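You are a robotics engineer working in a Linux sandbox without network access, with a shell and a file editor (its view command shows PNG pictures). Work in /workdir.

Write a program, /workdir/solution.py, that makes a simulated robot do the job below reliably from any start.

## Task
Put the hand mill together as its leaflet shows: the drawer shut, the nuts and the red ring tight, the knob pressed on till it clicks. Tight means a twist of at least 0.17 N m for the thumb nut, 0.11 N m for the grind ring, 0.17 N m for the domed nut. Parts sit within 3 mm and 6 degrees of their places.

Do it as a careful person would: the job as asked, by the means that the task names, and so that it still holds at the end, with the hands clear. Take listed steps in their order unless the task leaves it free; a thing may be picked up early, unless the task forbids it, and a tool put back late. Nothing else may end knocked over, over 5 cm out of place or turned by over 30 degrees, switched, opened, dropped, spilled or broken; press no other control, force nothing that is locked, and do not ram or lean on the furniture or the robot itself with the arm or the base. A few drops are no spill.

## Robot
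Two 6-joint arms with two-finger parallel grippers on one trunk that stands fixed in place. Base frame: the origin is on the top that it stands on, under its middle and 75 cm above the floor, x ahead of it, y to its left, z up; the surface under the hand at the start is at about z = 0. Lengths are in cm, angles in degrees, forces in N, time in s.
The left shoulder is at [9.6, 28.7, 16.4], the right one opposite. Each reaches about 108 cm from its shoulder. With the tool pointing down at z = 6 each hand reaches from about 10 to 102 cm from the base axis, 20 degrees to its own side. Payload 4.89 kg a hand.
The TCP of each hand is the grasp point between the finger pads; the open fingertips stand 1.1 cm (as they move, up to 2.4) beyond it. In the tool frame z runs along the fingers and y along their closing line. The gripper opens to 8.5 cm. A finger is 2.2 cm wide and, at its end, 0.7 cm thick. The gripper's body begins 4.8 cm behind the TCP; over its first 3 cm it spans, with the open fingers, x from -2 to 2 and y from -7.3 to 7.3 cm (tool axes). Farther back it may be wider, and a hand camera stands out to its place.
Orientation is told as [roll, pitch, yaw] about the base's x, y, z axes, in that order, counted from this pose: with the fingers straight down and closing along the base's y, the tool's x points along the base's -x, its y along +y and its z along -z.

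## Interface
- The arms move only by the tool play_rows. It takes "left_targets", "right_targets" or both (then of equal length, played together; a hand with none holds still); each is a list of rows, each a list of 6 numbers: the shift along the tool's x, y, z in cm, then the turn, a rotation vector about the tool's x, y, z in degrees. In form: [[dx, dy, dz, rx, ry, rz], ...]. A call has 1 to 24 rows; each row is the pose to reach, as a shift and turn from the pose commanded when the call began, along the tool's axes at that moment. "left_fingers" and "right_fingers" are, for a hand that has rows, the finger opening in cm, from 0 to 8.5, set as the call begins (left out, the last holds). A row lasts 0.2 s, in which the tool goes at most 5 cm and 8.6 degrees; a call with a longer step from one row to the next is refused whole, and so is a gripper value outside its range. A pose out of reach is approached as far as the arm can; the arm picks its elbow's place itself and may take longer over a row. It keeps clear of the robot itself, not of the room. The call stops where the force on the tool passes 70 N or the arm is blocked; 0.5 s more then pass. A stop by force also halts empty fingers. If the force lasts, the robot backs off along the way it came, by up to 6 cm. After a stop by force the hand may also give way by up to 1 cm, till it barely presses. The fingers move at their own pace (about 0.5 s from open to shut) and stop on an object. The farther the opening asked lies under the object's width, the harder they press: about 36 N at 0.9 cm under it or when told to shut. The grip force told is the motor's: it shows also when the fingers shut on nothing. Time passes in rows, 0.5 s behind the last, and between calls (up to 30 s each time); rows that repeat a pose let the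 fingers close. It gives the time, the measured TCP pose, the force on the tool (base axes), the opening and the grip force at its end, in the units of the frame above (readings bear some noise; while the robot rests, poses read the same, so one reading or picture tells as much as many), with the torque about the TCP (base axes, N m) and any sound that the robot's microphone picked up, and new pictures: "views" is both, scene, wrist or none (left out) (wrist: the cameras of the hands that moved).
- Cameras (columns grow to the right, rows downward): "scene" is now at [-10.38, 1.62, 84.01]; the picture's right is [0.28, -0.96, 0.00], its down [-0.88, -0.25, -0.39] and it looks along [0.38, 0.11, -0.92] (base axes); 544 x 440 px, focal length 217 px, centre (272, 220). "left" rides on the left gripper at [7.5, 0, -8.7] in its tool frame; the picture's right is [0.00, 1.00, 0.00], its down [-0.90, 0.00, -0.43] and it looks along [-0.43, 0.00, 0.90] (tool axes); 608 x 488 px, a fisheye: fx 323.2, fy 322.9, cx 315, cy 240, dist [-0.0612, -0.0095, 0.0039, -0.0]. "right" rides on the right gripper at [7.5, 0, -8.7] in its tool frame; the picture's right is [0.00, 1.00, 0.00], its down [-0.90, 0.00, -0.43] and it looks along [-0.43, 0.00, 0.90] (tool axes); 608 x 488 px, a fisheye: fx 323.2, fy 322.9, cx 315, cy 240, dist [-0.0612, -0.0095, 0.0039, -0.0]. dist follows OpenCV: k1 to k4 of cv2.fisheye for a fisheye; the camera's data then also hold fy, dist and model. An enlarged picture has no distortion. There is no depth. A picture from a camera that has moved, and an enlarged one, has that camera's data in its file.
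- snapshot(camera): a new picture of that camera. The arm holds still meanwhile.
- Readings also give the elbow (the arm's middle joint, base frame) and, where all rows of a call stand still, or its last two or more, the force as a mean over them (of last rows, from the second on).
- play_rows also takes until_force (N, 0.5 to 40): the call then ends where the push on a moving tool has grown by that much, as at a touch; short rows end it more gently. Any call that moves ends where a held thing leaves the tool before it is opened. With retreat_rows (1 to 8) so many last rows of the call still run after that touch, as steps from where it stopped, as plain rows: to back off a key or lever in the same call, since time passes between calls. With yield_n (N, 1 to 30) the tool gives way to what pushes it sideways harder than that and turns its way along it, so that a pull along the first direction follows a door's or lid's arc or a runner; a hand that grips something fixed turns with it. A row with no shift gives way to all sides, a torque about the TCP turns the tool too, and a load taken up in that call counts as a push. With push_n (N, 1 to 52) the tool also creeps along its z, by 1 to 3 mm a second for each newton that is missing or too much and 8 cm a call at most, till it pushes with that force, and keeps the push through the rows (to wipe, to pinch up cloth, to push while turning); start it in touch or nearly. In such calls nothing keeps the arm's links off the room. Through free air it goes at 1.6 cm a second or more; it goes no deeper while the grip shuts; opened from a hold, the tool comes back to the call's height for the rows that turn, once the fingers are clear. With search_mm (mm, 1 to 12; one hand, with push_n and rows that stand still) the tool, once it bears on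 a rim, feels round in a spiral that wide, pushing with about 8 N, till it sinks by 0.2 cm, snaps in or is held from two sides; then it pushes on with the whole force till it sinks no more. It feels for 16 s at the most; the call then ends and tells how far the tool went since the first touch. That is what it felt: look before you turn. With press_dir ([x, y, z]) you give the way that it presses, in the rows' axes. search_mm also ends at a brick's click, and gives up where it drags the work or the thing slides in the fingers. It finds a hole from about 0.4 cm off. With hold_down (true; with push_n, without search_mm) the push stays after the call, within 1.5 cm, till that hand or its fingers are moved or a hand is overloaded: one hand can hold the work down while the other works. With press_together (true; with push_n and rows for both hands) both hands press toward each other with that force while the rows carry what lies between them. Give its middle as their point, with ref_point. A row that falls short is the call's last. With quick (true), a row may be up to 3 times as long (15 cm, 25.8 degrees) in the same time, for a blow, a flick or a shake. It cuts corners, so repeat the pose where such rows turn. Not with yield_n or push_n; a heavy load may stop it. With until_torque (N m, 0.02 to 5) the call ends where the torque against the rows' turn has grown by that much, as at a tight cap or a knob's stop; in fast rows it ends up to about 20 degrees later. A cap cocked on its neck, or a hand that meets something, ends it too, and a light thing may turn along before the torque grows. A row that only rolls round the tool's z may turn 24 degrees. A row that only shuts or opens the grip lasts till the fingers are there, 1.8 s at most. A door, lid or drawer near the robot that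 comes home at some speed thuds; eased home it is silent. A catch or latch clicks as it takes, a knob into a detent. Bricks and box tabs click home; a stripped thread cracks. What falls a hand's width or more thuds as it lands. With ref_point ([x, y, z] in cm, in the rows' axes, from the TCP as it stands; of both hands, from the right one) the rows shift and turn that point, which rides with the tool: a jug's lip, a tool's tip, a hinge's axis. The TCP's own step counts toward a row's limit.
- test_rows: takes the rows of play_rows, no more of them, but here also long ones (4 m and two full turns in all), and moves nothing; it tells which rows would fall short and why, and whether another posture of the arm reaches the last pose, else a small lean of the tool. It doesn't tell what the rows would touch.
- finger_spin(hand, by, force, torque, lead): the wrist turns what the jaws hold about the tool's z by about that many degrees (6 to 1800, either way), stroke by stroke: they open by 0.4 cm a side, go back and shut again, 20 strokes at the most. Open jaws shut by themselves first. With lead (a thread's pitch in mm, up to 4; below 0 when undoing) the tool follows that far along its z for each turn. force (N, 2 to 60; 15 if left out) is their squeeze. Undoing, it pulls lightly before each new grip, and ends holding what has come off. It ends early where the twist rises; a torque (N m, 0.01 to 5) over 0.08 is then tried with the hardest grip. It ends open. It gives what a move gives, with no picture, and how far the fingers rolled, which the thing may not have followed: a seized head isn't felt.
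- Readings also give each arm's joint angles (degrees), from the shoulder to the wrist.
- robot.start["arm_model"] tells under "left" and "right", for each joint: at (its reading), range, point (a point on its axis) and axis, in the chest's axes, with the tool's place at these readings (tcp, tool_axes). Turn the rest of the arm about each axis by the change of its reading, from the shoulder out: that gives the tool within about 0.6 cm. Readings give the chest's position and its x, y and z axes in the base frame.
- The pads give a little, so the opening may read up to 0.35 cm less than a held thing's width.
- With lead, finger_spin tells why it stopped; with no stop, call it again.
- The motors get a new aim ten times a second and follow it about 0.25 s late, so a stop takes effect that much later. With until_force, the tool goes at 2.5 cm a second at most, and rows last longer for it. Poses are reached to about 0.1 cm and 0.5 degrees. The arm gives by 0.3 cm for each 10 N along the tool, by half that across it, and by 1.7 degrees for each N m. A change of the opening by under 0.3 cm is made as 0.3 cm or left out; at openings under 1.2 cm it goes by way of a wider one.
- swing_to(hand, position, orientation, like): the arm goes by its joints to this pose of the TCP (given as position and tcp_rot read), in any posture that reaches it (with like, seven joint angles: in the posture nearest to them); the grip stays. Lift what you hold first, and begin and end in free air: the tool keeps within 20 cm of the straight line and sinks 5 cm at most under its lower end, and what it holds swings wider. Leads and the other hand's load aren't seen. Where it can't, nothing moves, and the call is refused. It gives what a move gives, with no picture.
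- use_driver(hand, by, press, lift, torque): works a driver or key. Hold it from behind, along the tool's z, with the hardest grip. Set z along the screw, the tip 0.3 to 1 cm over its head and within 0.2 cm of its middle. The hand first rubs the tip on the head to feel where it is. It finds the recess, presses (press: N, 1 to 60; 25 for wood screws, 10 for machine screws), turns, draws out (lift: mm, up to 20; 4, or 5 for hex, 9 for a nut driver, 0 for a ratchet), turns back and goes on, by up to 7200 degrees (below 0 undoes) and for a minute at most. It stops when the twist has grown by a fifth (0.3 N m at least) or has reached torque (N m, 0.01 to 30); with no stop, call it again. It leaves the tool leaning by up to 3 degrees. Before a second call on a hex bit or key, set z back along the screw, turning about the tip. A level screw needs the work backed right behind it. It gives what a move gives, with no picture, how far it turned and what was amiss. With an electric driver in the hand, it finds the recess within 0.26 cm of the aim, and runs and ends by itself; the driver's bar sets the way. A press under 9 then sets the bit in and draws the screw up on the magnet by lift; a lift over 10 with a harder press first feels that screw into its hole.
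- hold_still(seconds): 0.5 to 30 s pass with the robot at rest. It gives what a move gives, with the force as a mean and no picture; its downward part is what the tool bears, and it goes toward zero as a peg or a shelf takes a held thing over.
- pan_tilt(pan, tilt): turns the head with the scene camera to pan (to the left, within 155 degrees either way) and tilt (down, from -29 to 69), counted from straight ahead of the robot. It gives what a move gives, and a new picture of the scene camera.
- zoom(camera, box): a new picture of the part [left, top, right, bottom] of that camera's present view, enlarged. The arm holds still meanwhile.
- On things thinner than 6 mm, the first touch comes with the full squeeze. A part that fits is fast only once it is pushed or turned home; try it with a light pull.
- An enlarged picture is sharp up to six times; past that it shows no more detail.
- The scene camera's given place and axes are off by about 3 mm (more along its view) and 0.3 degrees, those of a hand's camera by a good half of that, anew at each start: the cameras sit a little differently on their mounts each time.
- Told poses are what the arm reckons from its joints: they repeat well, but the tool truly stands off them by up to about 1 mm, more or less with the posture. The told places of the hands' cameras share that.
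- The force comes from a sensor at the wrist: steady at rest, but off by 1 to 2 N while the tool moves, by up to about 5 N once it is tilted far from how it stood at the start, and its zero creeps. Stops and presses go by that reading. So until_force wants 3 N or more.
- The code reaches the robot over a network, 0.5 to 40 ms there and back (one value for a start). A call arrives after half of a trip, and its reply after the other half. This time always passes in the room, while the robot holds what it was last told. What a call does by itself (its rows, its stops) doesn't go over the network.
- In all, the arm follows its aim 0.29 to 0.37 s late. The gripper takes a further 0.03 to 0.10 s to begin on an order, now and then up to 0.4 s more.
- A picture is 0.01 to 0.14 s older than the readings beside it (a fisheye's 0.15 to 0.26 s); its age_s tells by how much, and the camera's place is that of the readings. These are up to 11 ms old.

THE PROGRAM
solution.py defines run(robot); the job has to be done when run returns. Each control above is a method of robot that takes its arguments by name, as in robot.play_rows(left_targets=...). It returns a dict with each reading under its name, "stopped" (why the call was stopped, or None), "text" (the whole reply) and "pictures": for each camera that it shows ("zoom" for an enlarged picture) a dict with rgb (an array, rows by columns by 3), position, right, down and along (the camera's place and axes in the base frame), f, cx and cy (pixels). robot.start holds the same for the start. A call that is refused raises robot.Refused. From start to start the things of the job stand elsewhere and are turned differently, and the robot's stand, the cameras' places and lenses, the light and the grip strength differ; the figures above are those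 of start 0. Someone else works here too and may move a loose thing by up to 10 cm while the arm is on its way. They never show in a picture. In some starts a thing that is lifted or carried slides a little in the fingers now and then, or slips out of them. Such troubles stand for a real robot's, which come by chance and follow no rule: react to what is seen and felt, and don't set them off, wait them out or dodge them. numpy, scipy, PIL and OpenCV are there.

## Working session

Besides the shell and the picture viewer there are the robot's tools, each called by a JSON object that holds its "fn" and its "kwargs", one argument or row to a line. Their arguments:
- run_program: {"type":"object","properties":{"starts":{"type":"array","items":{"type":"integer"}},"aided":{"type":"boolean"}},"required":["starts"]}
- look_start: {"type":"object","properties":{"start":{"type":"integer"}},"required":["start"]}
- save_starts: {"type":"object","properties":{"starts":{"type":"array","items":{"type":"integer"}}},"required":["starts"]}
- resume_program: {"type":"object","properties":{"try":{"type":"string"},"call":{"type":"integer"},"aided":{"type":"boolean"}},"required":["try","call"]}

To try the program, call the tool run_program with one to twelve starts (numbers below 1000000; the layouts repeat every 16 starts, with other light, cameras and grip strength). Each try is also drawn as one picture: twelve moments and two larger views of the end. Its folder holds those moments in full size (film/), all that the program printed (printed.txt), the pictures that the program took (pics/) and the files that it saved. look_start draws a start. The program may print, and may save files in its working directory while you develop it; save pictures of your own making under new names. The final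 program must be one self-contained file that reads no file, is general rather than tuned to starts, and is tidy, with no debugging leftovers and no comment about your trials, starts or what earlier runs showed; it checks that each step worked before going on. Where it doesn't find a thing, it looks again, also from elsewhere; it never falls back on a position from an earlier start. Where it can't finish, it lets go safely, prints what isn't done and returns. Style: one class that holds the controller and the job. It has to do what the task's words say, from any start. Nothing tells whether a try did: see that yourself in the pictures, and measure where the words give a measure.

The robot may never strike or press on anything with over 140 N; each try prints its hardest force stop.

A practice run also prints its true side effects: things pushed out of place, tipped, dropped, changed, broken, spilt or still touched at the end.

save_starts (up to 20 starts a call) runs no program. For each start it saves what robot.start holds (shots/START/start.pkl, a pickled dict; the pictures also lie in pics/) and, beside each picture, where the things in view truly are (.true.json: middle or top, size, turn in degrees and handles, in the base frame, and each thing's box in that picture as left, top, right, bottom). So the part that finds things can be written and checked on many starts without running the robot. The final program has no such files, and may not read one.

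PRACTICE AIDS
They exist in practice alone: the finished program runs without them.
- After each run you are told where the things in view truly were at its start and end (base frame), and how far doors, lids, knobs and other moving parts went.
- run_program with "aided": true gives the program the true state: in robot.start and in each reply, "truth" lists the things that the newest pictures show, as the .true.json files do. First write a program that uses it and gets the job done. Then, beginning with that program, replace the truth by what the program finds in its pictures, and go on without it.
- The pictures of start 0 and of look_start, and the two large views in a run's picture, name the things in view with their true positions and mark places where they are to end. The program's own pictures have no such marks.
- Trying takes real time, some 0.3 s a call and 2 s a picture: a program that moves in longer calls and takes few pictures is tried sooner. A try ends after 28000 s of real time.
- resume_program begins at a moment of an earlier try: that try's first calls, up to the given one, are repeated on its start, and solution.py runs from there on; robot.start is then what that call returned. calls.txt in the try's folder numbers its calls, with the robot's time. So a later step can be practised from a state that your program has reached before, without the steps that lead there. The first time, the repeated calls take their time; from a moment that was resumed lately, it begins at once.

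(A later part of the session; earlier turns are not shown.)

```bash
cd /workdir; wc -l src/*.py; ls dev runs | tail -80
```

```text
   247 src/00_head.py
   116 src/03_arm.py
   186 src/05_things.py
   177 src/10_robot.py
   231 src/20_fit.py
   158 src/25_find.py
   122 src/30_survey.py
   157 src/40_grip.py
   199 src/50_mount.py
   213 src/55_screw.py
   140 src/60_job.py
  1946 total
t8.py
t9.py
tail.py
truth
two.sh
vis0.py

runs:
002_start0
003_start0
003_start1
003_start2
003_start3
003_start4
003_start5
003_start6
003_start7
004_start10
004_start11
004_start12
004_start13
004_start14
004_start15
004_start8
004_start9
005_start0
006_start0
007_start0
008_start0
009_start0
010_start0
011_start0
012_start0
013_start0
014_start0
015_start0
016_start0
017_start0
018_start0
019_start0
020_start0
021_start0
022_start0
023_start0
024_start0
025_start0
026_start0
027_start16
027_start17
027_start18
027_start19
027_start20
027_start21
027_start22
027_start23
028_start24
028_start25
028_start26
028_start27
028_start28
028_start29
028_start30
028_start31
029_start28
030_start35
030_start36
030_start38
030_start40
030_start42
030_start44
030_start46
030_start47
031_start0
031_start14
035_start0
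036_start11
036_start12
036_start14
036_start8
037_start12
```

```bash
cd /workdir; cat src/00_head.py src/03_arm.py src/05_things.py
```

```text
"""Assembles the hand mill: drawer, spindle, burrs, hopper, bridge, nuts, ring, spring, collar, crank, knob.

Every thing is modelled as a few convex solids. The same solids are matched to the edges in the
pictures, tell what hides what, and keep the arms clear. Lengths are in cm, angles in degrees.
"""
import functools
import itertools
from types import SimpleNamespace as Record

import cv2
import numpy as np
from scipy.spatial import ConvexHull, cKDTree
from scipy.spatial.transform import Rotation

X, Y, Z = np.eye(3)
HANDS = ("left", "right")
inverse = np.linalg.inv


# ------------------------------------------------------------------ poses and cameras
def unit(v):
    v = np.asarray(v, float)
    return v / (np.linalg.norm(v, axis=-1, keepdims=True) + 1e-12)


def dot(a, b):
    return (a * b).sum(-1)


def frame(place=(0, 0, 0), turn=(0, 0, 0)):
    """A 4 x 4 pose from a place and a rotation vector or matrix."""
    pose = np.eye(4)
    pose[:3, 3] = place
    pose[:3, :3] = turn if np.ndim(turn) == 2 else Rotation.from_rotvec(turn, degrees=True).as_matrix()
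    return pose


def carry(pose, points):
    return np.asarray(points, float) @ pose[:3, :3].T + pose[:3, 3]


def shifted(pose, by):
    return frame(by) @ pose


def turned(pose, turn, about):
    return frame(about, turn) @ frame(-np.asarray(about, float)) @ pose


def turn_of(pose):
    return Rotation.from_matrix(pose[:3, :3]).as_rotvec(degrees=True)


def between(start, end, share):
    step = inverse(start) @ end
    return start @ frame(share * step[:3, 3], share * turn_of(step))


def gap(one, two):
    """How far two poses are apart, in cm and in degrees."""
    step = inverse(one) @ two
    return np.linalg.norm(step[:3, 3]), np.linalg.norm(turn_of(step))


def line(start, end, step=4.0, turn=7.0):
    count = int(np.divide(gap(start, end), (step, turn)).max()) + 1
    return np.array([between(start, end, (k + 1) / count) for k in range(count)])


def yaw_of(pose):
    return np.degrees(np.arctan2(pose[1, 0], pose[0, 0]))


def flat(pose, height=0.0):
    """The pose set level at this height."""
    return frame((*pose[:2, 3], height), yaw_of(pose) * Z)


def angle(a, b):
    return np.degrees(np.arccos(np.clip(dot(unit(a), unit(b)), -1, 1)))


def wrap(degrees, period=360):
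    return (degrees + period / 2) % period - period / 2


def heading(degrees):
    a = np.radians(degrees)
    return np.stack([np.cos(a), np.sin(a), np.zeros_like(a)], -1)


def hand_pose(place, yaw, lean=0.0):
    """The tool pointing down, its camera behind it as seen along yaw, leant about the closing line."""
    return frame(place, yaw * Z) @ frame(turn=(180 + lean) * Y)


def project(view, points):
    q = (points - view.pose[:3, 3]) @ view.pose[:3, :3]
    if view.dist is None:
        gain = 1 / np.maximum(q[..., 2], 1e-3)
    else:
        r = np.hypot(q[..., 0], q[..., 1]) + 1e-9
        t = np.arctan2(r, q[..., 2])
        gain = t * np.polyval([*view.dist[::-1], 1], np.minimum(t, 1.3) ** 2) / r
    return view.centre + view.f * q[..., :2] * gain[..., None]


def sight(view, pixels):
    """Unit rays through these pixels."""
    xy = (np.asarray(pixels, float) - view.centre) / view.f
    r = np.linalg.norm(xy, axis=-1, keepdims=True) + 1e-9
    t = np.arctan(r)
    for _ in range(0 if view.dist is None else 8):
        t = r / np.polyval([*view.dist[::-1], 1], np.minimum(t, 1.3) ** 2)
    return np.concatenate([xy / r * np.sin(t), np.cos(t)], -1) @ view.pose[:3, :3].T


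def at_height(view, pixels, z):
    rays, eye = sight(view, pixels), view.pose[:3, 3]
    return eye + rays * ((z - eye[2]) / np.minimum(rays[..., 2:], -1e-3))


def sample(image, pixels):
    pixels = np.asarray(pixels - 0.5, np.float32)
    return cv2.remap(image, pixels[..., 0], pixels[..., 1], cv2.INTER_LINEAR, borderMode=cv2.BORDER_REPLICATE)


def grid_round(middle, span, step):
    """Points on the table within the span of the middle, along x and y."""
    xs, ys = (m + np.arange(-(s // step), s // step + 1) * step for m, s in zip(middle, np.broadcast_to(span, 2)))
    return np.stack(np.meshgrid(xs, ys, [0]), -1).reshape(-1, 3)


def ramp(value, low, high):
    return np.clip((value - low) / (high - low), 0, 1)


# ------------------------------------------------------------------ solids
def solid(paint, corners, edges, skin, cloud, pose=np.eye(4)):
    """Edge rows: point, step along the edge, normals of both faces, sharp. Skin rows: point, normal, area.
    The cloud covers the surface densely."""
    def posed(rows):
        rows = np.array(rows, float)
        vectors = rows[:, :-1].reshape(len(rows), -1, 3) @ pose[:3, :3].T
        vectors[:, 0] += pose[:3, 3]
        return np.column_stack([vectors.reshape(len(rows), -1), rows[:, -1]])
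    corners = carry(pose, corners)
    planes = np.unique(ConvexHull(corners).equations.round(6), axis=0)
    return Record(paint=paint, corners=corners, planes=planes, edges=posed(edges), skin=posed(skin),
                  cloud=carry(pose, cloud))


def spread(low, high, step):
    count = max(1, int(abs(high - low) / step + 0.7))
    return low + (np.arange(count) + 0.5) / count * (high - low), (high - low) / count


def lathe(paint, profile, bores=(0, 0), at=(0, 0, 0), turn=(0, 0, 0)):
    """A convex turned solid. profile: (z, radius) upward; bores: the hole's radius below and above."""
    count = 48
    out, mid = heading(np.arange(count) * 360 / count), heading((np.arange(count) + 0.5) * 360 / count)
    along = np.cross(Z, out) * 2 * np.pi / count
    slopes = [-Z[[0, 2]]] + [unit([b[0] - a[0], a[1] - b[1]]) for a, b in itertools.pairwise(profile)] + [Z[[0, 2]]]
    edges, skin = [], []

    def rows(*columns):
        return list(np.column_stack([np.broadcast_to(c, (count, np.shape(c)[-1])) for c in columns]))
    for (z, r), (a, b) in zip(profile, itertools.pairwise(slopes)):
        edges += rows(out * r + z * Z, along * r, out * a[0] + a[1] * Z, out * b[0] + b[1] * Z, [a @ b < 0.85])
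    for ((z0, r0), (z1, r1)), n in zip(itertools.pairwise(profile), slopes[1:]):
        parts, step = spread(0, 1, 0.2 / np.hypot(z1 - z0, r1 - r0))
        for s in parts:
            r, z = r0 + s * (r1 - r0), z0 + s * (z1 - z0)
            rise = (out * (r1 - r0) + (z1 - z0) * Z) * step
            edges += rows(out * r + z * Z, rise, mid * n[0] + n[1] * Z, np.roll(mid, 1, 0) * n[0] + n[1] * Z, [0])
            skin += rows(out * r + z * Z, out * n[0] + n[1] * Z, [np.linalg.norm(rise[0]) * r * np.pi / 6])[::4]
    for (z, r), bore, n in zip((profile[0], profile[-1]), bores, (-Z, Z)):
        if bore:
            edges += rows(out * bore + z * Z, along * bore, n, n, [1])
        radii, step = spread(bore, r, 0.35)
        for radius in radii:
            skin += rows(out * radius + z * Z, n, [step * radius * np.pi / 6])[::4]
    corners = np.vstack([out[::3] * r + z * Z for z, r in profile])
    return solid(paint, corners, edges, skin, [row[:3] for row in edges + skin], frame(at, turn))


def block(paint, xs, ys, zs, holes=()):
    """A box; holes: (x, y, radius) of bores along z."""
    spans, axes = np.array([xs, ys, zs], float), np.eye(3)
    step = max(0.2, np.ptp(spans, axis=1).max() / 30)
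    edges, skin = [], []
    for i, j, k in ((0, 1, 2), (1, 2, 0), (2, 0, 1)):
        places, length = spread(*spans[i], step)
        for a, b in itertools.product((0, 1), repeat=2):
            start = spans[j, a] * axes[j] + spans[k, b] * axes[k]
            edges += [[*(start + s * axes[i]), *(length * axes[i]), *((2 * a - 1) * axes[j]),
                       *((2 * b - 1) * axes[k]), 1] for s in places]
        (us, du), (vs, dv) = spread(*spans[j], 2.5 * step), spread(*spans[k], 2.5 * step)
        for a, u, v in itertools.product((0, 1), us, vs):
            point = spans[i, a] * axes[i] + u * axes[j] + v * axes[k]
            if all(np.hypot(point[0] - x, point[1] - y) > r for x, y, r in holes):
                skin.append([*point, *((2 * a - 1) * axes[i]), du * dv])
    for (x, y, r), z, out in itertools.product(holes, (0, 1), heading(np.arange(0, 360, 10))):
        edges.append([*(r * out + [x, y, zs[z]]), *(np.cross(Z, out) * r * np.pi / 18), *np.tile((2 * z - 1) * Z, 2), 1])
    grid = np.stack(np.meshgrid(*(np.linspace(a, b, int((b - a) / np.clip(0.3, step / 2, step)) + 2) for a, b in spans)), -1)
    cloud = grid[((grid == spans[:, 0]) | (grid == spans[:, 1])).any(-1)]
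    for x, y, r in holes:
        cloud = cloud[np.hypot(cloud[:, 0] - x, cloud[:, 1] - y) > r]
    return solid(paint, list(itertools.product(*spans)), edges, skin, cloud)


def shape(*solids):
    corners = np.vstack([s.corners for s in solids])
    middle = (corners.min(0) + corners.max(0)) / 2
    return Record(solids=solids, corners=corners, middle=middle, size=np.linalg.norm(corners - middle, axis=1).max(),
                  planes=np.vstack([s.planes for s in solids]), edges=np.vstack([s.edges for s in solids]),
                  firsts=np.cumsum([0] + [len(s.planes) for s in solids[:-1]]),
                  skin=np.vstack([s.skin for s in solids]), cloud=np.vstack([s.cloud for s in solids]),
                  paints=np.concatenate([[s.paint] * len(s.skin) for s in solids]))


def thinned(points, count):
    """So many of the points, spread evenly, and how far the others lie from them at most."""
    picks, gaps = [], np.full(len(points), np.inf)
    while len(picks) < count:
        picks.append(points[gaps.argmax()])
        gaps = np.minimum(gaps, np.linalg.norm(points - picks[-1], axis=1))
    return np.array(picks), gaps.max()


def distance(form, pose, points):
    """How far the points are outside the shape, at least; below 0 inside it."""
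    local = (points - pose[:3, 3]) @ pose[:3, :3]
    return np.maximum.reduceat(local @ form.planes[:, :3].T + form.planes[:, 3], form.firsts, axis=-1).min(-1)


def hidden(form, pose, points, eye, margin=-0.015):
    """Which of the points the shape, grown by the margin, hides from the eye."""
    normals, offsets = form.planes[:, :3] @ pose[:3, :3].T, form.planes[:, 3] - margin
    near = (points - pose[:3, 3]) @ normals.T + offsets
    far = (eye - pose[:3, 3]) @ normals.T + offsets
    crossing = near / (near - far + 1e-12)
    enter = np.where(near > 0, np.where(far < 0, crossing, 2), 0)
    leave = np.where((near <= 0) & (far > 0), crossing, 1)
    return (np.maximum.reduceat(enter, form.firsts, axis=1) < np.minimum.reduceat(leave, form.firsts, axis=1)).any(1)


# ------------------------------------------------------------------ the arms, as balls
# The figures are those of the right arm; the left one is its mirror image.
SHOULDER = np.array([6.0, -42.0, 16.4])
UPPER_ARM, FOREARM, WRIST_SIDE, WRIST_OUT, HAND_LENGTH = 42.5, 39.2, 13.4, 10.0, 24.2
JOINT_RANGE = np.array([[-60, -80, 12, -60, 18, -170], [150, 100, 158, 265, 162, 170]])
SHOULDER_BALLS, UPPER_BALLS = 14, 22
MIRROR = {"left": np.array([1, -1, 1, 1]), "right": np.ones(4)}
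HAND_CAMERA = frame((7.535, 0, -8.705), -25.5 * Y) @ frame(turn=90 * Z)


def joints_for(hand, poses):
    """The joint angles for these tool poses, elbow up; not a number where there are none."""
    poses = np.asarray(poses) * np.outer(MIRROR[hand], MIRROR[hand])
    x, z = poses[..., :3, 0], poses[..., :3, 2]
    wrist = poses[..., :3, 3] - HAND_LENGTH * z - SHOULDER
    with np.errstate(invalid="ignore"):
        pan = np.arctan2(wrist[..., 1], wrist[..., 0]) - np.arcsin(WRIST_SIDE / np.hypot(wrist[..., 0], wrist[..., 1]))
        ahead, side = heading(np.degrees(pan)), heading(np.degrees(pan) + 90)
        out = unit(np.cross(z, side))
        end = wrist - WRIST_OUT * out
        far, high = dot(end, ahead), end[..., 2]
        elbow = np.arccos((far ** 2 + high ** 2 - UPPER_ARM ** 2 - FOREARM ** 2) / (2 * UPPER_ARM * FOREARM))
        lift = np.arctan2(far, high) - np.arctan2(FOREARM * np.sin(elbow), UPPER_ARM + FOREARM * np.cos(elbow))
        bend = (lift + elbow + np.arctan2(out[..., 2], dot(out, ahead)) + 1.3) % (2 * np.pi) - 1.3
        roll = np.arctan2(dot(np.cross(x, out), z), -dot(x, out))
        joints = np.degrees(np.stack([pan, lift, elbow, bend, np.arccos(dot(z, side)), roll], -1))
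    inside = ((joints > JOINT_RANGE[0]) & (joints < JOINT_RANGE[1])).all(-1, keepdims=True)
    return np.where(inside, joints, np.nan)


def arm_at(hand, joints):
    """The tool poses at these joint angles, and the arm's balls (x, y, z, radius)."""
    pan, lift, elbow, bend, nod, roll = np.radians(np.moveaxis(joints, -1, 0))[..., None]
    ahead, side = heading(joints[..., 0]), heading(joints[..., 0] + 90)
    upper, lower, out = (np.sin(a) * ahead + np.cos(a) * Z for a in (lift, lift + elbow, lift + elbow - bend + np.pi / 2))
    z = np.sin(nod) * np.cross(side, out) + np.cos(nod) * side
    x = -np.cos(roll) * out - np.sin(roll) * np.cross(z, out)
    knee = SHOULDER + UPPER_ARM * upper
    end = knee + FOREARM * lower
    wrist = end + WRIST_SIDE * side + WRIST_OUT * out
    poses = np.zeros((*z.shape[:-1], 4, 4))
    poses[..., :3, :], poses[..., 3, 3] = np.stack([x, np.cross(z, x), z, wrist + HAND_LENGTH * z], -1), 1
    limbs = ((SHOULDER + 0 * side, side, 0, 16.5, 6.2), (SHOULDER + 13.8 * side, upper, 3, UPPER_ARM, 5.6),
             (knee, side, 0, 16.5, 6.4), (knee + 0.7 * side, lower, 3, FOREARM, 4.6), (end, side, -2, 13, 4.4),
             (wrist, out, -12.5, 0, 4.4), (wrist, z, -2.5, 9, 4.2))
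    balls = [np.concatenate([start + s * way, np.full_like(pan, radius)], -1) for start, way, low, high, radius in limbs
             for s in np.linspace(low, high, int((high - low) / 3) + 2)]
    return poses * np.outer(MIRROR[hand], MIRROR[hand]), np.stack(balls, -2) * MIRROR[hand]


def looking_at(target, far, yaw, lean):
    """The tool's pose that has the target so far off in the middle of its camera's view."""
    return hand_pose(target, yaw, lean) @ frame(-carry(HAND_CAMERA, far * unit([0, -0.08, 1])))


def fingertip(opening):
    """How far the fingertips stand beyond the TCP at this opening."""
    return np.sqrt(5.714 ** 2 - (opening / 2 - 0.49) ** 2) - 3.2045


def row_of_balls(start, end, radius, xs=(0,)):
    count = int(np.linalg.norm(np.subtract(end, start)) / radius) + 2
    return [[x, y, z, radius] for x in xs for y, z in np.linspace(start, end, count)]


@functools.cache
def gripper_balls(opening):
    pad, tip = opening / 2, fingertip(opening)
    knuckle = np.interp(opening, (0, 4, 8.5), (5.7, 6.3, 6.45)), np.interp(opening, (0, 4, 8.5), (-6.8, -7.9, -9.3))
    half = np.array(
        row_of_balls((pad + 0.35, tip - 0.35), (pad + 0.35, tip - 3.7), 0.35, (-0.75, -0.25, 0.25, 0.75))
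        + row_of_balls((pad + 0.8, tip - 1.3), (pad + 0.8, tip - 4.3), 0.65, (-0.3, 0.3))
        + row_of_balls((pad + 0.8, tip - 4.3), (pad + 2.65, tip - 5.2), 0.7, (-0.7, 0.7))
        + row_of_balls((pad + 2.65, tip - 5.2), knuckle, 0.7, (-0.7, 0.7))
        + row_of_balls((pad + 0.8, tip - 4.5), (1.3, -8), 0.7, (-1.3, 0, 1.3))
        + row_of_balls(knuckle, (3, -8.5), 0.8)
        + row_of_balls((0.6, -6), (2.6, -9), 1.2, (-0.9, 0.9)))
    body = (row_of_balls((0, -11.3), (0, -14), 3.9) + row_of_balls((-0.7, -8.7), (0.7, -8.7), 1.4, (-4.1,))
            + row_of_balls((0, -10.6), (0, -11), 1.9, (-3.8, 4.3, 6.1)) + row_of_balls((0, -9.7), (0, -10.6), 1.9, (8.1,)))
    return np.vstack([half, half * [1, -1, 1, 1], body])


def placed(poses, balls):
    centres = np.einsum("...ij,nj->...ni", poses[..., :3, :3], balls[:, :3]) + poses[..., None, :3, 3]
    return np.concatenate([centres, np.broadcast_to(balls[:, 3:], (*centres.shape[:-1], 1))], -1)


def apart(balls, others):
    """The least gap between two sets of balls, for each posture."""
    steps = balls[..., :, None, :3] - others[..., None, :, :3]
    return (np.sqrt(dot(steps, steps)) - balls[..., :, None, 3] - others[..., None, :, 3]).min((-1, -2))


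def covers(balls, points, eye, margin):
    """For each point and ball: whether the ball, grown by the margin, lies between the point and the eye."""
    rays, centres = points - eye, balls[:, :3] - eye
    lengths = np.linalg.norm(rays, axis=1, keepdims=True)
    along = rays @ centres.T / lengths
    nearest = np.clip(along, 0, lengths)
    return dot(centres, centres) - nearest * (2 * along - nearest) < (balls[:, 3] + margin) ** 2


def behind(balls, points, eye, margin):
    return covers(balls, points, eye, margin).any(1)


def strain(joints):
    """How awkward these postures are."""
    return (((joints - JOINT_RANGE.mean(0)) / np.ptp(JOINT_RANGE, axis=0) * 2) ** 4).sum(-1) * 0.6


OTHER = {"left": "right", "right": "left"}
BASES = np.array([[6, y, z, r] for y in (-42, 42) for z, r in ((2, 7.7), (8, 6.2), (14, 6.2), (19, 6.2))])
MAST = np.array([[x, 0, z, 4.6 if z < 18 else 3.6] for x, z in np.linspace((1, 1), (-13, 81), 21)])


# ------------------------------------------------------------------ the things
# Each part's origin is the middle of its underside. The case opens toward its -y, its posts stand on its x axis.
POST, CRANK_ARM, BOARD_TOP = 5.3, 7.5, 1.4
FLOOR, BUSHING, DECK, POST_TOP, POST_TIP, SPINDLE_TIP = 0.98, 6.4, 7.2, 11.8, 13.72, 18.2
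SPINDLE_STAND = frame((8.0, 5.5, 0.4))
SHAPES = {
    "case": shape(
        block("walnut", (-6.4, 6.4), (-6.4, 6.4), (0, FLOOR)),
        block("walnut", (-5.4, -4.63), (-5.4, 5.4), (FLOOR, 6.2)),
        block("walnut", (4.63, 5.4), (-5.4, 5.4), (FLOOR, 6.2)),
        block("walnut", (-4.63, 4.63), (4.63, 5.4), (FLOOR, 6.2)),
        block("walnut", (-4.63, 4.63), (-5.4, -4.63), (4.9, 6.2)),
        block("walnut", (-6.4, 6.4), (-6.4, 6.4), (6.2, DECK), [(0, 0, 2.24)]),
        *(lathe("brass", [(DECK, 0.6), (POST_TOP, 0.6)], at=(x, 0, 0)) for x in (-POST, POST)),
        *(lathe("steel", [(POST_TOP, 0.29), (13.6, 0.29), (POST_TIP, 0.2)], at=(x, 0, 0)) for x in (-POST, POST))),
    "drawer": shape(
        block("beech", (-4.13, 4.13), (-4.27, 4.5), (0, 0.42)),
        block("beech", (-4.51, -4.13), (-4.27, 4.85), (0, 3.42)),
        block("beech", (4.13, 4.51), (-4.27, 4.85), (0, 3.42)),
        block("beech", (-4.13, 4.13), (4.5, 4.85), (0, 3.42)),
        block("beech", (-4.51, 4.51), (-4.85, -4.27), (0, 3.78)),
        lathe("brass", [(4.85, 0.24), (5.9, 0.24)], at=(0, 0, 2.02), turn=90 * X),
        lathe("brass", [(5.9, 0.79), (6.65, 0.79)], at=(0, 0, 2.02), turn=90 * X)),
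    "spindle": shape(
        lathe("steel", [(0, 0.42), (0.1, 0.5), (1.0, 0.5)]),
        lathe("steel", [(1.0, 0.8), (1.2, 0.8)]),
        lathe("steel", [(1.2, 0.5), (10.9, 0.5)]),
        block("steel", (-0.35, 0.35), (-0.35, 0.35), (10.9, 11.6)),
        lathe("steel", [(11.6, 0.29), (12.65, 0.29), (12.8, 0.2)])),
    "cone": shape(lathe("ivory", [(0, 1.37), (0.86, 1.29), (1.8, 0.86)], (0.62, 0.53))),
    "burr": shape(lathe("black", [(0, 2.08), (1.8, 2.08)], (1.585, 1.69))),
    "hopper": shape(
        lathe("copper", [(0, 2.45), (1.0, 2.45)], (2.15, 0)),
        lathe("copper", [(1.0, 2.4), (3.2, 3.88), (4.2, 3.88)], (0, 3.7))),
    "bridge": shape(
        block("black", (-6.3, 6.3), (-1.2, 1.2), (0, 0.79), [(-POST, 0, 0.355), (POST, 0, 0.355), (0, 0, 0.53)]),
        lathe("steel", [(0.79, 0.825), (1.8, 0.825)], (0, 0.53))),
    "nut": shape(
        lathe("brass", [(0, 0.7), (0.42, 0.7)], (0.39, 0)),
        lathe("brass", [(0.42, 1.06), (1.4, 1.06)], (0, 0.33))),
    "ring": shape(lathe("red", [(0, 1.675), (1.4, 1.675)], (1.01, 0.55))),
    "spring": shape(lathe("steel", [(0, 0.74), (1.2, 0.74)], (0.6, 0.6))),
    "collar": shape(lathe("white", [(0, 1.1), (0.82, 1.1)], (0.55, 0.55))),
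    "crank": shape(
        lathe("black", [(0, 1.0), (0.78, 1.0)]),
        block("black", (0.8, 7.0), (-0.58, 0.58), (0, 0.78)),
        lathe("black", [(0, 0.8), (0.78, 0.8)], at=(CRANK_ARM, 0, 0)),
        lathe("steel", [(0.78, 0.3), (2.1, 0.3), (2.2, 0.22)], at=(CRANK_ARM, 0, 0)),
        block("black", (-0.374, 0.374), (-0.374, 0.374), (0, 0.78))),
    "dome": shape(
        lathe("steel", [(0, 0.7), (0.47, 0.7)], (0.39, 0)),
        lathe("steel", [(0.47, 1.17), (1.32, 1.17), (1.55, 0.75), (1.7, 0.25)])),
    "knob": shape(lathe("walnut", [(0, 0.9), (1.5, 1.32), (2.45, 1.36), (2.8, 0.9), (3.0, 0.3)], (0.38, 0))),
    "board": shape(
        block("beech", (-10.75, 10.75), (-8.5, 8.5), (0, BOARD_TOP)),
        *(lathe("beech", [(BOARD_TOP, r), (2.1, r)], at=(x, y, 0))
          for x, y, r in ((-2.7, 5.5, 0.45), (2.7, 5.5, 0.42), (-8.05, -6.0, 0.28)))),
    "leaflet": shape(block("paper", (-15.25, 15.25), (-21, 21), (0, 0.1))),
}
# Where the fingers hold a round part: the height, and the width there.
BANDS = {"spindle": (9.3, 1.0), "cone": (0.45, 2.75), "burr": (0.9, 4.2), "hopper": (3.7, 7.8), "nut": (0.9, 2.2),
         "ring": (0.7, 3.4), "spring": (0.6, 1.5), "collar": (0.42, 2.2), "dome": (0.9, 2.35), "knob": (2.0, 2.75)}
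# The parts in the leaflet's order: where each sits along the case's x, the height of its seat, how far above
# the seat it may come to rest when it is put on, and the height of the tip or hole that it has to find.
PLACES = {"spindle": (0, 5.4, 0, BUSHING), "cone": (0, 6.6, 0.5, SPINDLE_TIP), "burr": (0, 6.6, 0.1, SPINDLE_TIP),
          "hopper": (0, 7.6, 0, SPINDLE_TIP), "bridge": (0, POST_TOP, 0, SPINDLE_TIP),
          "first nut": (POST, 12.6, 0.6, POST_TIP), "second nut": (-POST, 12.6, 0.6, POST_TIP),
          "ring": (0, 12.7, 0.4, SPINDLE_TIP), "spring": (0, 14.1, 0, SPINDLE_TIP), "collar": (0, 15.25, 0, SPINDLE_TIP),
          "crank": (0, 16.25, 0.05, SPINDLE_TIP), "dome": (0, 17.0, 0.6, SPINDLE_TIP), "knob": (CRANK_ARM, 17.0, 0, 18.4)}
DRAWER_SHUT = frame((0, -0.28, FLOOR))
# The pitch of each thread, and the twist in N m that counts as tight.
THREADS = {"nut": (0.1, 0.17), "ring": (0.15, 0.11), "dome": (0.1, 0.17)}
MAKESHIFT = 2.0
REVERSIBLE = ("spring", "collar")
# The parts in the order of search, the most striking first, with the agreement of edges to be expected of each.
CLARITY = {"spindle": 0.5, "drawer": 1.6, "hopper": 1.5, "ring": 1.0, "bridge": 0.9, "crank": 0.7, "burr": 1.3, "knob": 0.55,
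           "first nut": 0.7, "second nut": 0.7, "collar": 1.2, "cone": 0.9, "dome": 0.55, "spring": 0.75}

# Colours against the table's: the logs of red / green, green / blue and brightness, then how much each varies.
PAINTS = {"walnut": (0.35, 0.27, -0.7, 0.09, 0.1, 0.6), "beech": (0.25, 0.4, -0.1, 0.08, 0.1, 0.5),
          "brass": (0.26, 0.9, -0.3, 0.14, 0.3, 0.8), "red": (0.9, 0.06, -0.4, 0.28, 0.16, 0.7),
          "copper": (0.55, 0.42, -0.7, 0.18, 0.22, 1.0), "paper": (0.03, 0.05, 0.7, 0.09, 0.1, 0.35),
          "ivory": (0.05, 0.1, 0.2, 0.08, 0.09, 0.4), "white": (0.03, 0.04, 0.55, 0.08, 0.08, 0.35),
          "steel": (0.02, 0.03, 0.1, 0.14, 0.18, 0.7), "black": (0.02, 0, -1.1, 0.12, 0.12, 0.55)}


def tilts_of(kind):
    """The ways a thing may lie, as rotation vectors, the usual one first."""
    tilts = {"leaflet": [-60 * Y], "spindle": [90 * X], "bridge": np.outer((0, 90, 165), X),
             "crank": [0 * X, 90 * X, -90 * X, 180 * unit([1, 0, 0.09])]}
    return [tuple(tilt) for tilt in tilts.get(kind, np.outer((0, 180, 40, 75, 100, 140) if kind in BANDS else [0], X))]


def resting(kind, tilt, yaw=0, place=(0, 0, 0)):
    """The pose with this tilt and yaw in which a thing lies on the place."""
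    form, pose = SHAPES[kind], frame(turn=yaw * Z) @ frame(turn=tilt)
    return shifted(pose, np.subtract(place, [*carry(pose, form.middle)[:2], carry(pose, form.corners)[:, 2].min()]))


@functools.cache
def probes_of(kind, tilt):
    """Where to test colours: points of the skin with their normals and paints, then points just round the thing."""
    form, pose = SHAPES[kind], resting(kind, tilt)
    points, normals = carry(pose, form.skin[:, :3]), form.skin[:, 3:6] @ pose[:3, :3].T
    weights = form.skin[:, 6] * (normals[:, 2] > -0.7) * (distance(form, pose, points + 0.05 * normals) > 0)
    for paint in set(form.paints):
        weights[form.paints == paint] /= weights[form.paints == paint].sum() ** 0.3
    random = np.random.default_rng(0)
    picks = random.choice(len(points), 70, p=weights / weights.sum())
    cloud, away = carry(pose, form.cloud), min(0.9 + 0.06 * form.size, 1.5)
    halo = random.choice(cloud, 4000) + away * heading(random.uniform(0, 360, 4000))
    halo = halo[np.argsort(-cKDTree(cloud[:, :2]).query(halo[:, :2])[0])[:40]]
    paints = [list(PAINTS).index(paint) for paint in [*form.paints[picks], *form.paints[[0] * len(halo)]]]
    return Record(points=np.vstack([points[picks], halo]) @ pose[:3, :3] + inverse(pose)[:3, 3],
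                  normals=np.vstack([form.skin[picks, 3:6], np.tile(pose[2, :3], (len(halo), 1))]),
                  paints=np.array(paints), on=np.arange(len(paints)) < len(picks))


def bay_gaps(poses, points):
    """For each pose of the case: how far each point is from the case, and from the drawer's lane before it."""
    x, y, _ = np.moveaxis((points - poses[..., None, :3, 3]) @ poses[..., :3, :3], -1, 0)
    return np.array([np.maximum(abs(x), abs(y)) - 6.4, np.maximum(abs(x) - 4.5, abs(y + 12.5) - 6.1)])


def kind_of(name):
    return name.split()[-1]


def new_thing(name, pose):
    """grip: its pose in the tool's axes while it is held; fitted: whether it sits on the mill."""
    return Record(name=name, kind=kind_of(name), form=SHAPES[kind_of(name)], pose=pose, grip=None, fitted=False)


def tilt_of(pose):
    return angle(pose[:3, 2], Z)


def tidied(kind, pose):
    """The same pose of a round part, with its x axis level and, if it is alike at both ends, its z axis upward."""
    if kind not in BANDS:
        return pose
    axis, middle = pose[:3, 2] * (-1 if kind in REVERSIBLE and pose[2, 2] < 0 else 1), SHAPES[kind].middle
    across = unit(np.cross(Z, axis) + 1e-9 * X)
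    return frame(carry(pose, middle), np.column_stack([across, np.cross(axis, across), axis])) @ frame(-middle)


@functools.cache
def load_balls(kind):
    points, radius = thinned(SHAPES[kind].cloud, 70)
    return np.column_stack([points, np.full(len(points), radius / 2)])


def likenesses(kind):
    """The turns that leave a part as it was."""
    turns = [frame(turn=yaw * Z) for yaw in range(0, 360, 15 if kind in BANDS else 180 if kind == "bridge" else 360)]
    return np.array(turns)


@functools.cache
def grips_of(kind):
    """The ways to hold a part: the point between the pads, the width there, the tool's pose, and a cost.
    Those that cost MAKESHIFT or more only serve to set the part aside."""
    round_about = range(0, 360, 30)
    if kind in BANDS:
        height, width = BANDS[kind]
        spots = [(z * Z, 0, width, 0) for z in ((height, 6.5) if kind == "spindle" else [height])]
    elif kind == "case":
        spots = [((x, 0, 10.2), yaw, 1.18, 0.3 * (yaw % 180 != 90)) for x in (-POST, POST) for yaw in round_about]
    elif kind == "drawer":
        spots = [((x, -2.8, 2.8), yaw, 0.38, 0) for x in (-4.32, 4.32) for yaw in (90, 270)]
        spots += [((0, y, 2.8), yaw, width, MAKESHIFT) for y, width in ((4.68, 0.35), (-4.56, 0.58)) for yaw in (0, 180)]
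    elif kind == "bridge":
        spots = [((x, 0, 0.4), yaw, 2.4, 0.1 * abs(x)) for x in (0, 2.9, -2.9) for yaw in (0, 180)]
        spots += [(1.35 * Z, yaw, 1.65, MAKESHIFT) for yaw in round_about]
    else:
        spots = [((x, 0, 0.4), yaw, 1.16, 0.1 * (x - 2.6)) for x in (2.6, 4.0, 5.2) for yaw in (0, 180)]
        spots += [((CRANK_ARM, 0, 1.6), yaw, 0.6, MAKESHIFT) for yaw in round_about]
    grips = []
    for (point, yaw, width, cost), lean, depth, aside in itertools.product(
            spots, range(-180, 180, 15), (1.3, 0.9, 0.65, 0.45, 0.2, 0.05), (0, -0.55, 0.55)):
        if (lean % 180 or not aside) and (kind in BANDS or abs(lean) <= 45):
            grips.append(Record(point=np.array(point), width=width, lean=lean, cost=cost + (1.3 - depth) + abs(aside) / 2,
                                pose=hand_pose(point, yaw, lean) @ frame((-aside, 0, depth - fingertip(width)))))
    return grips
```

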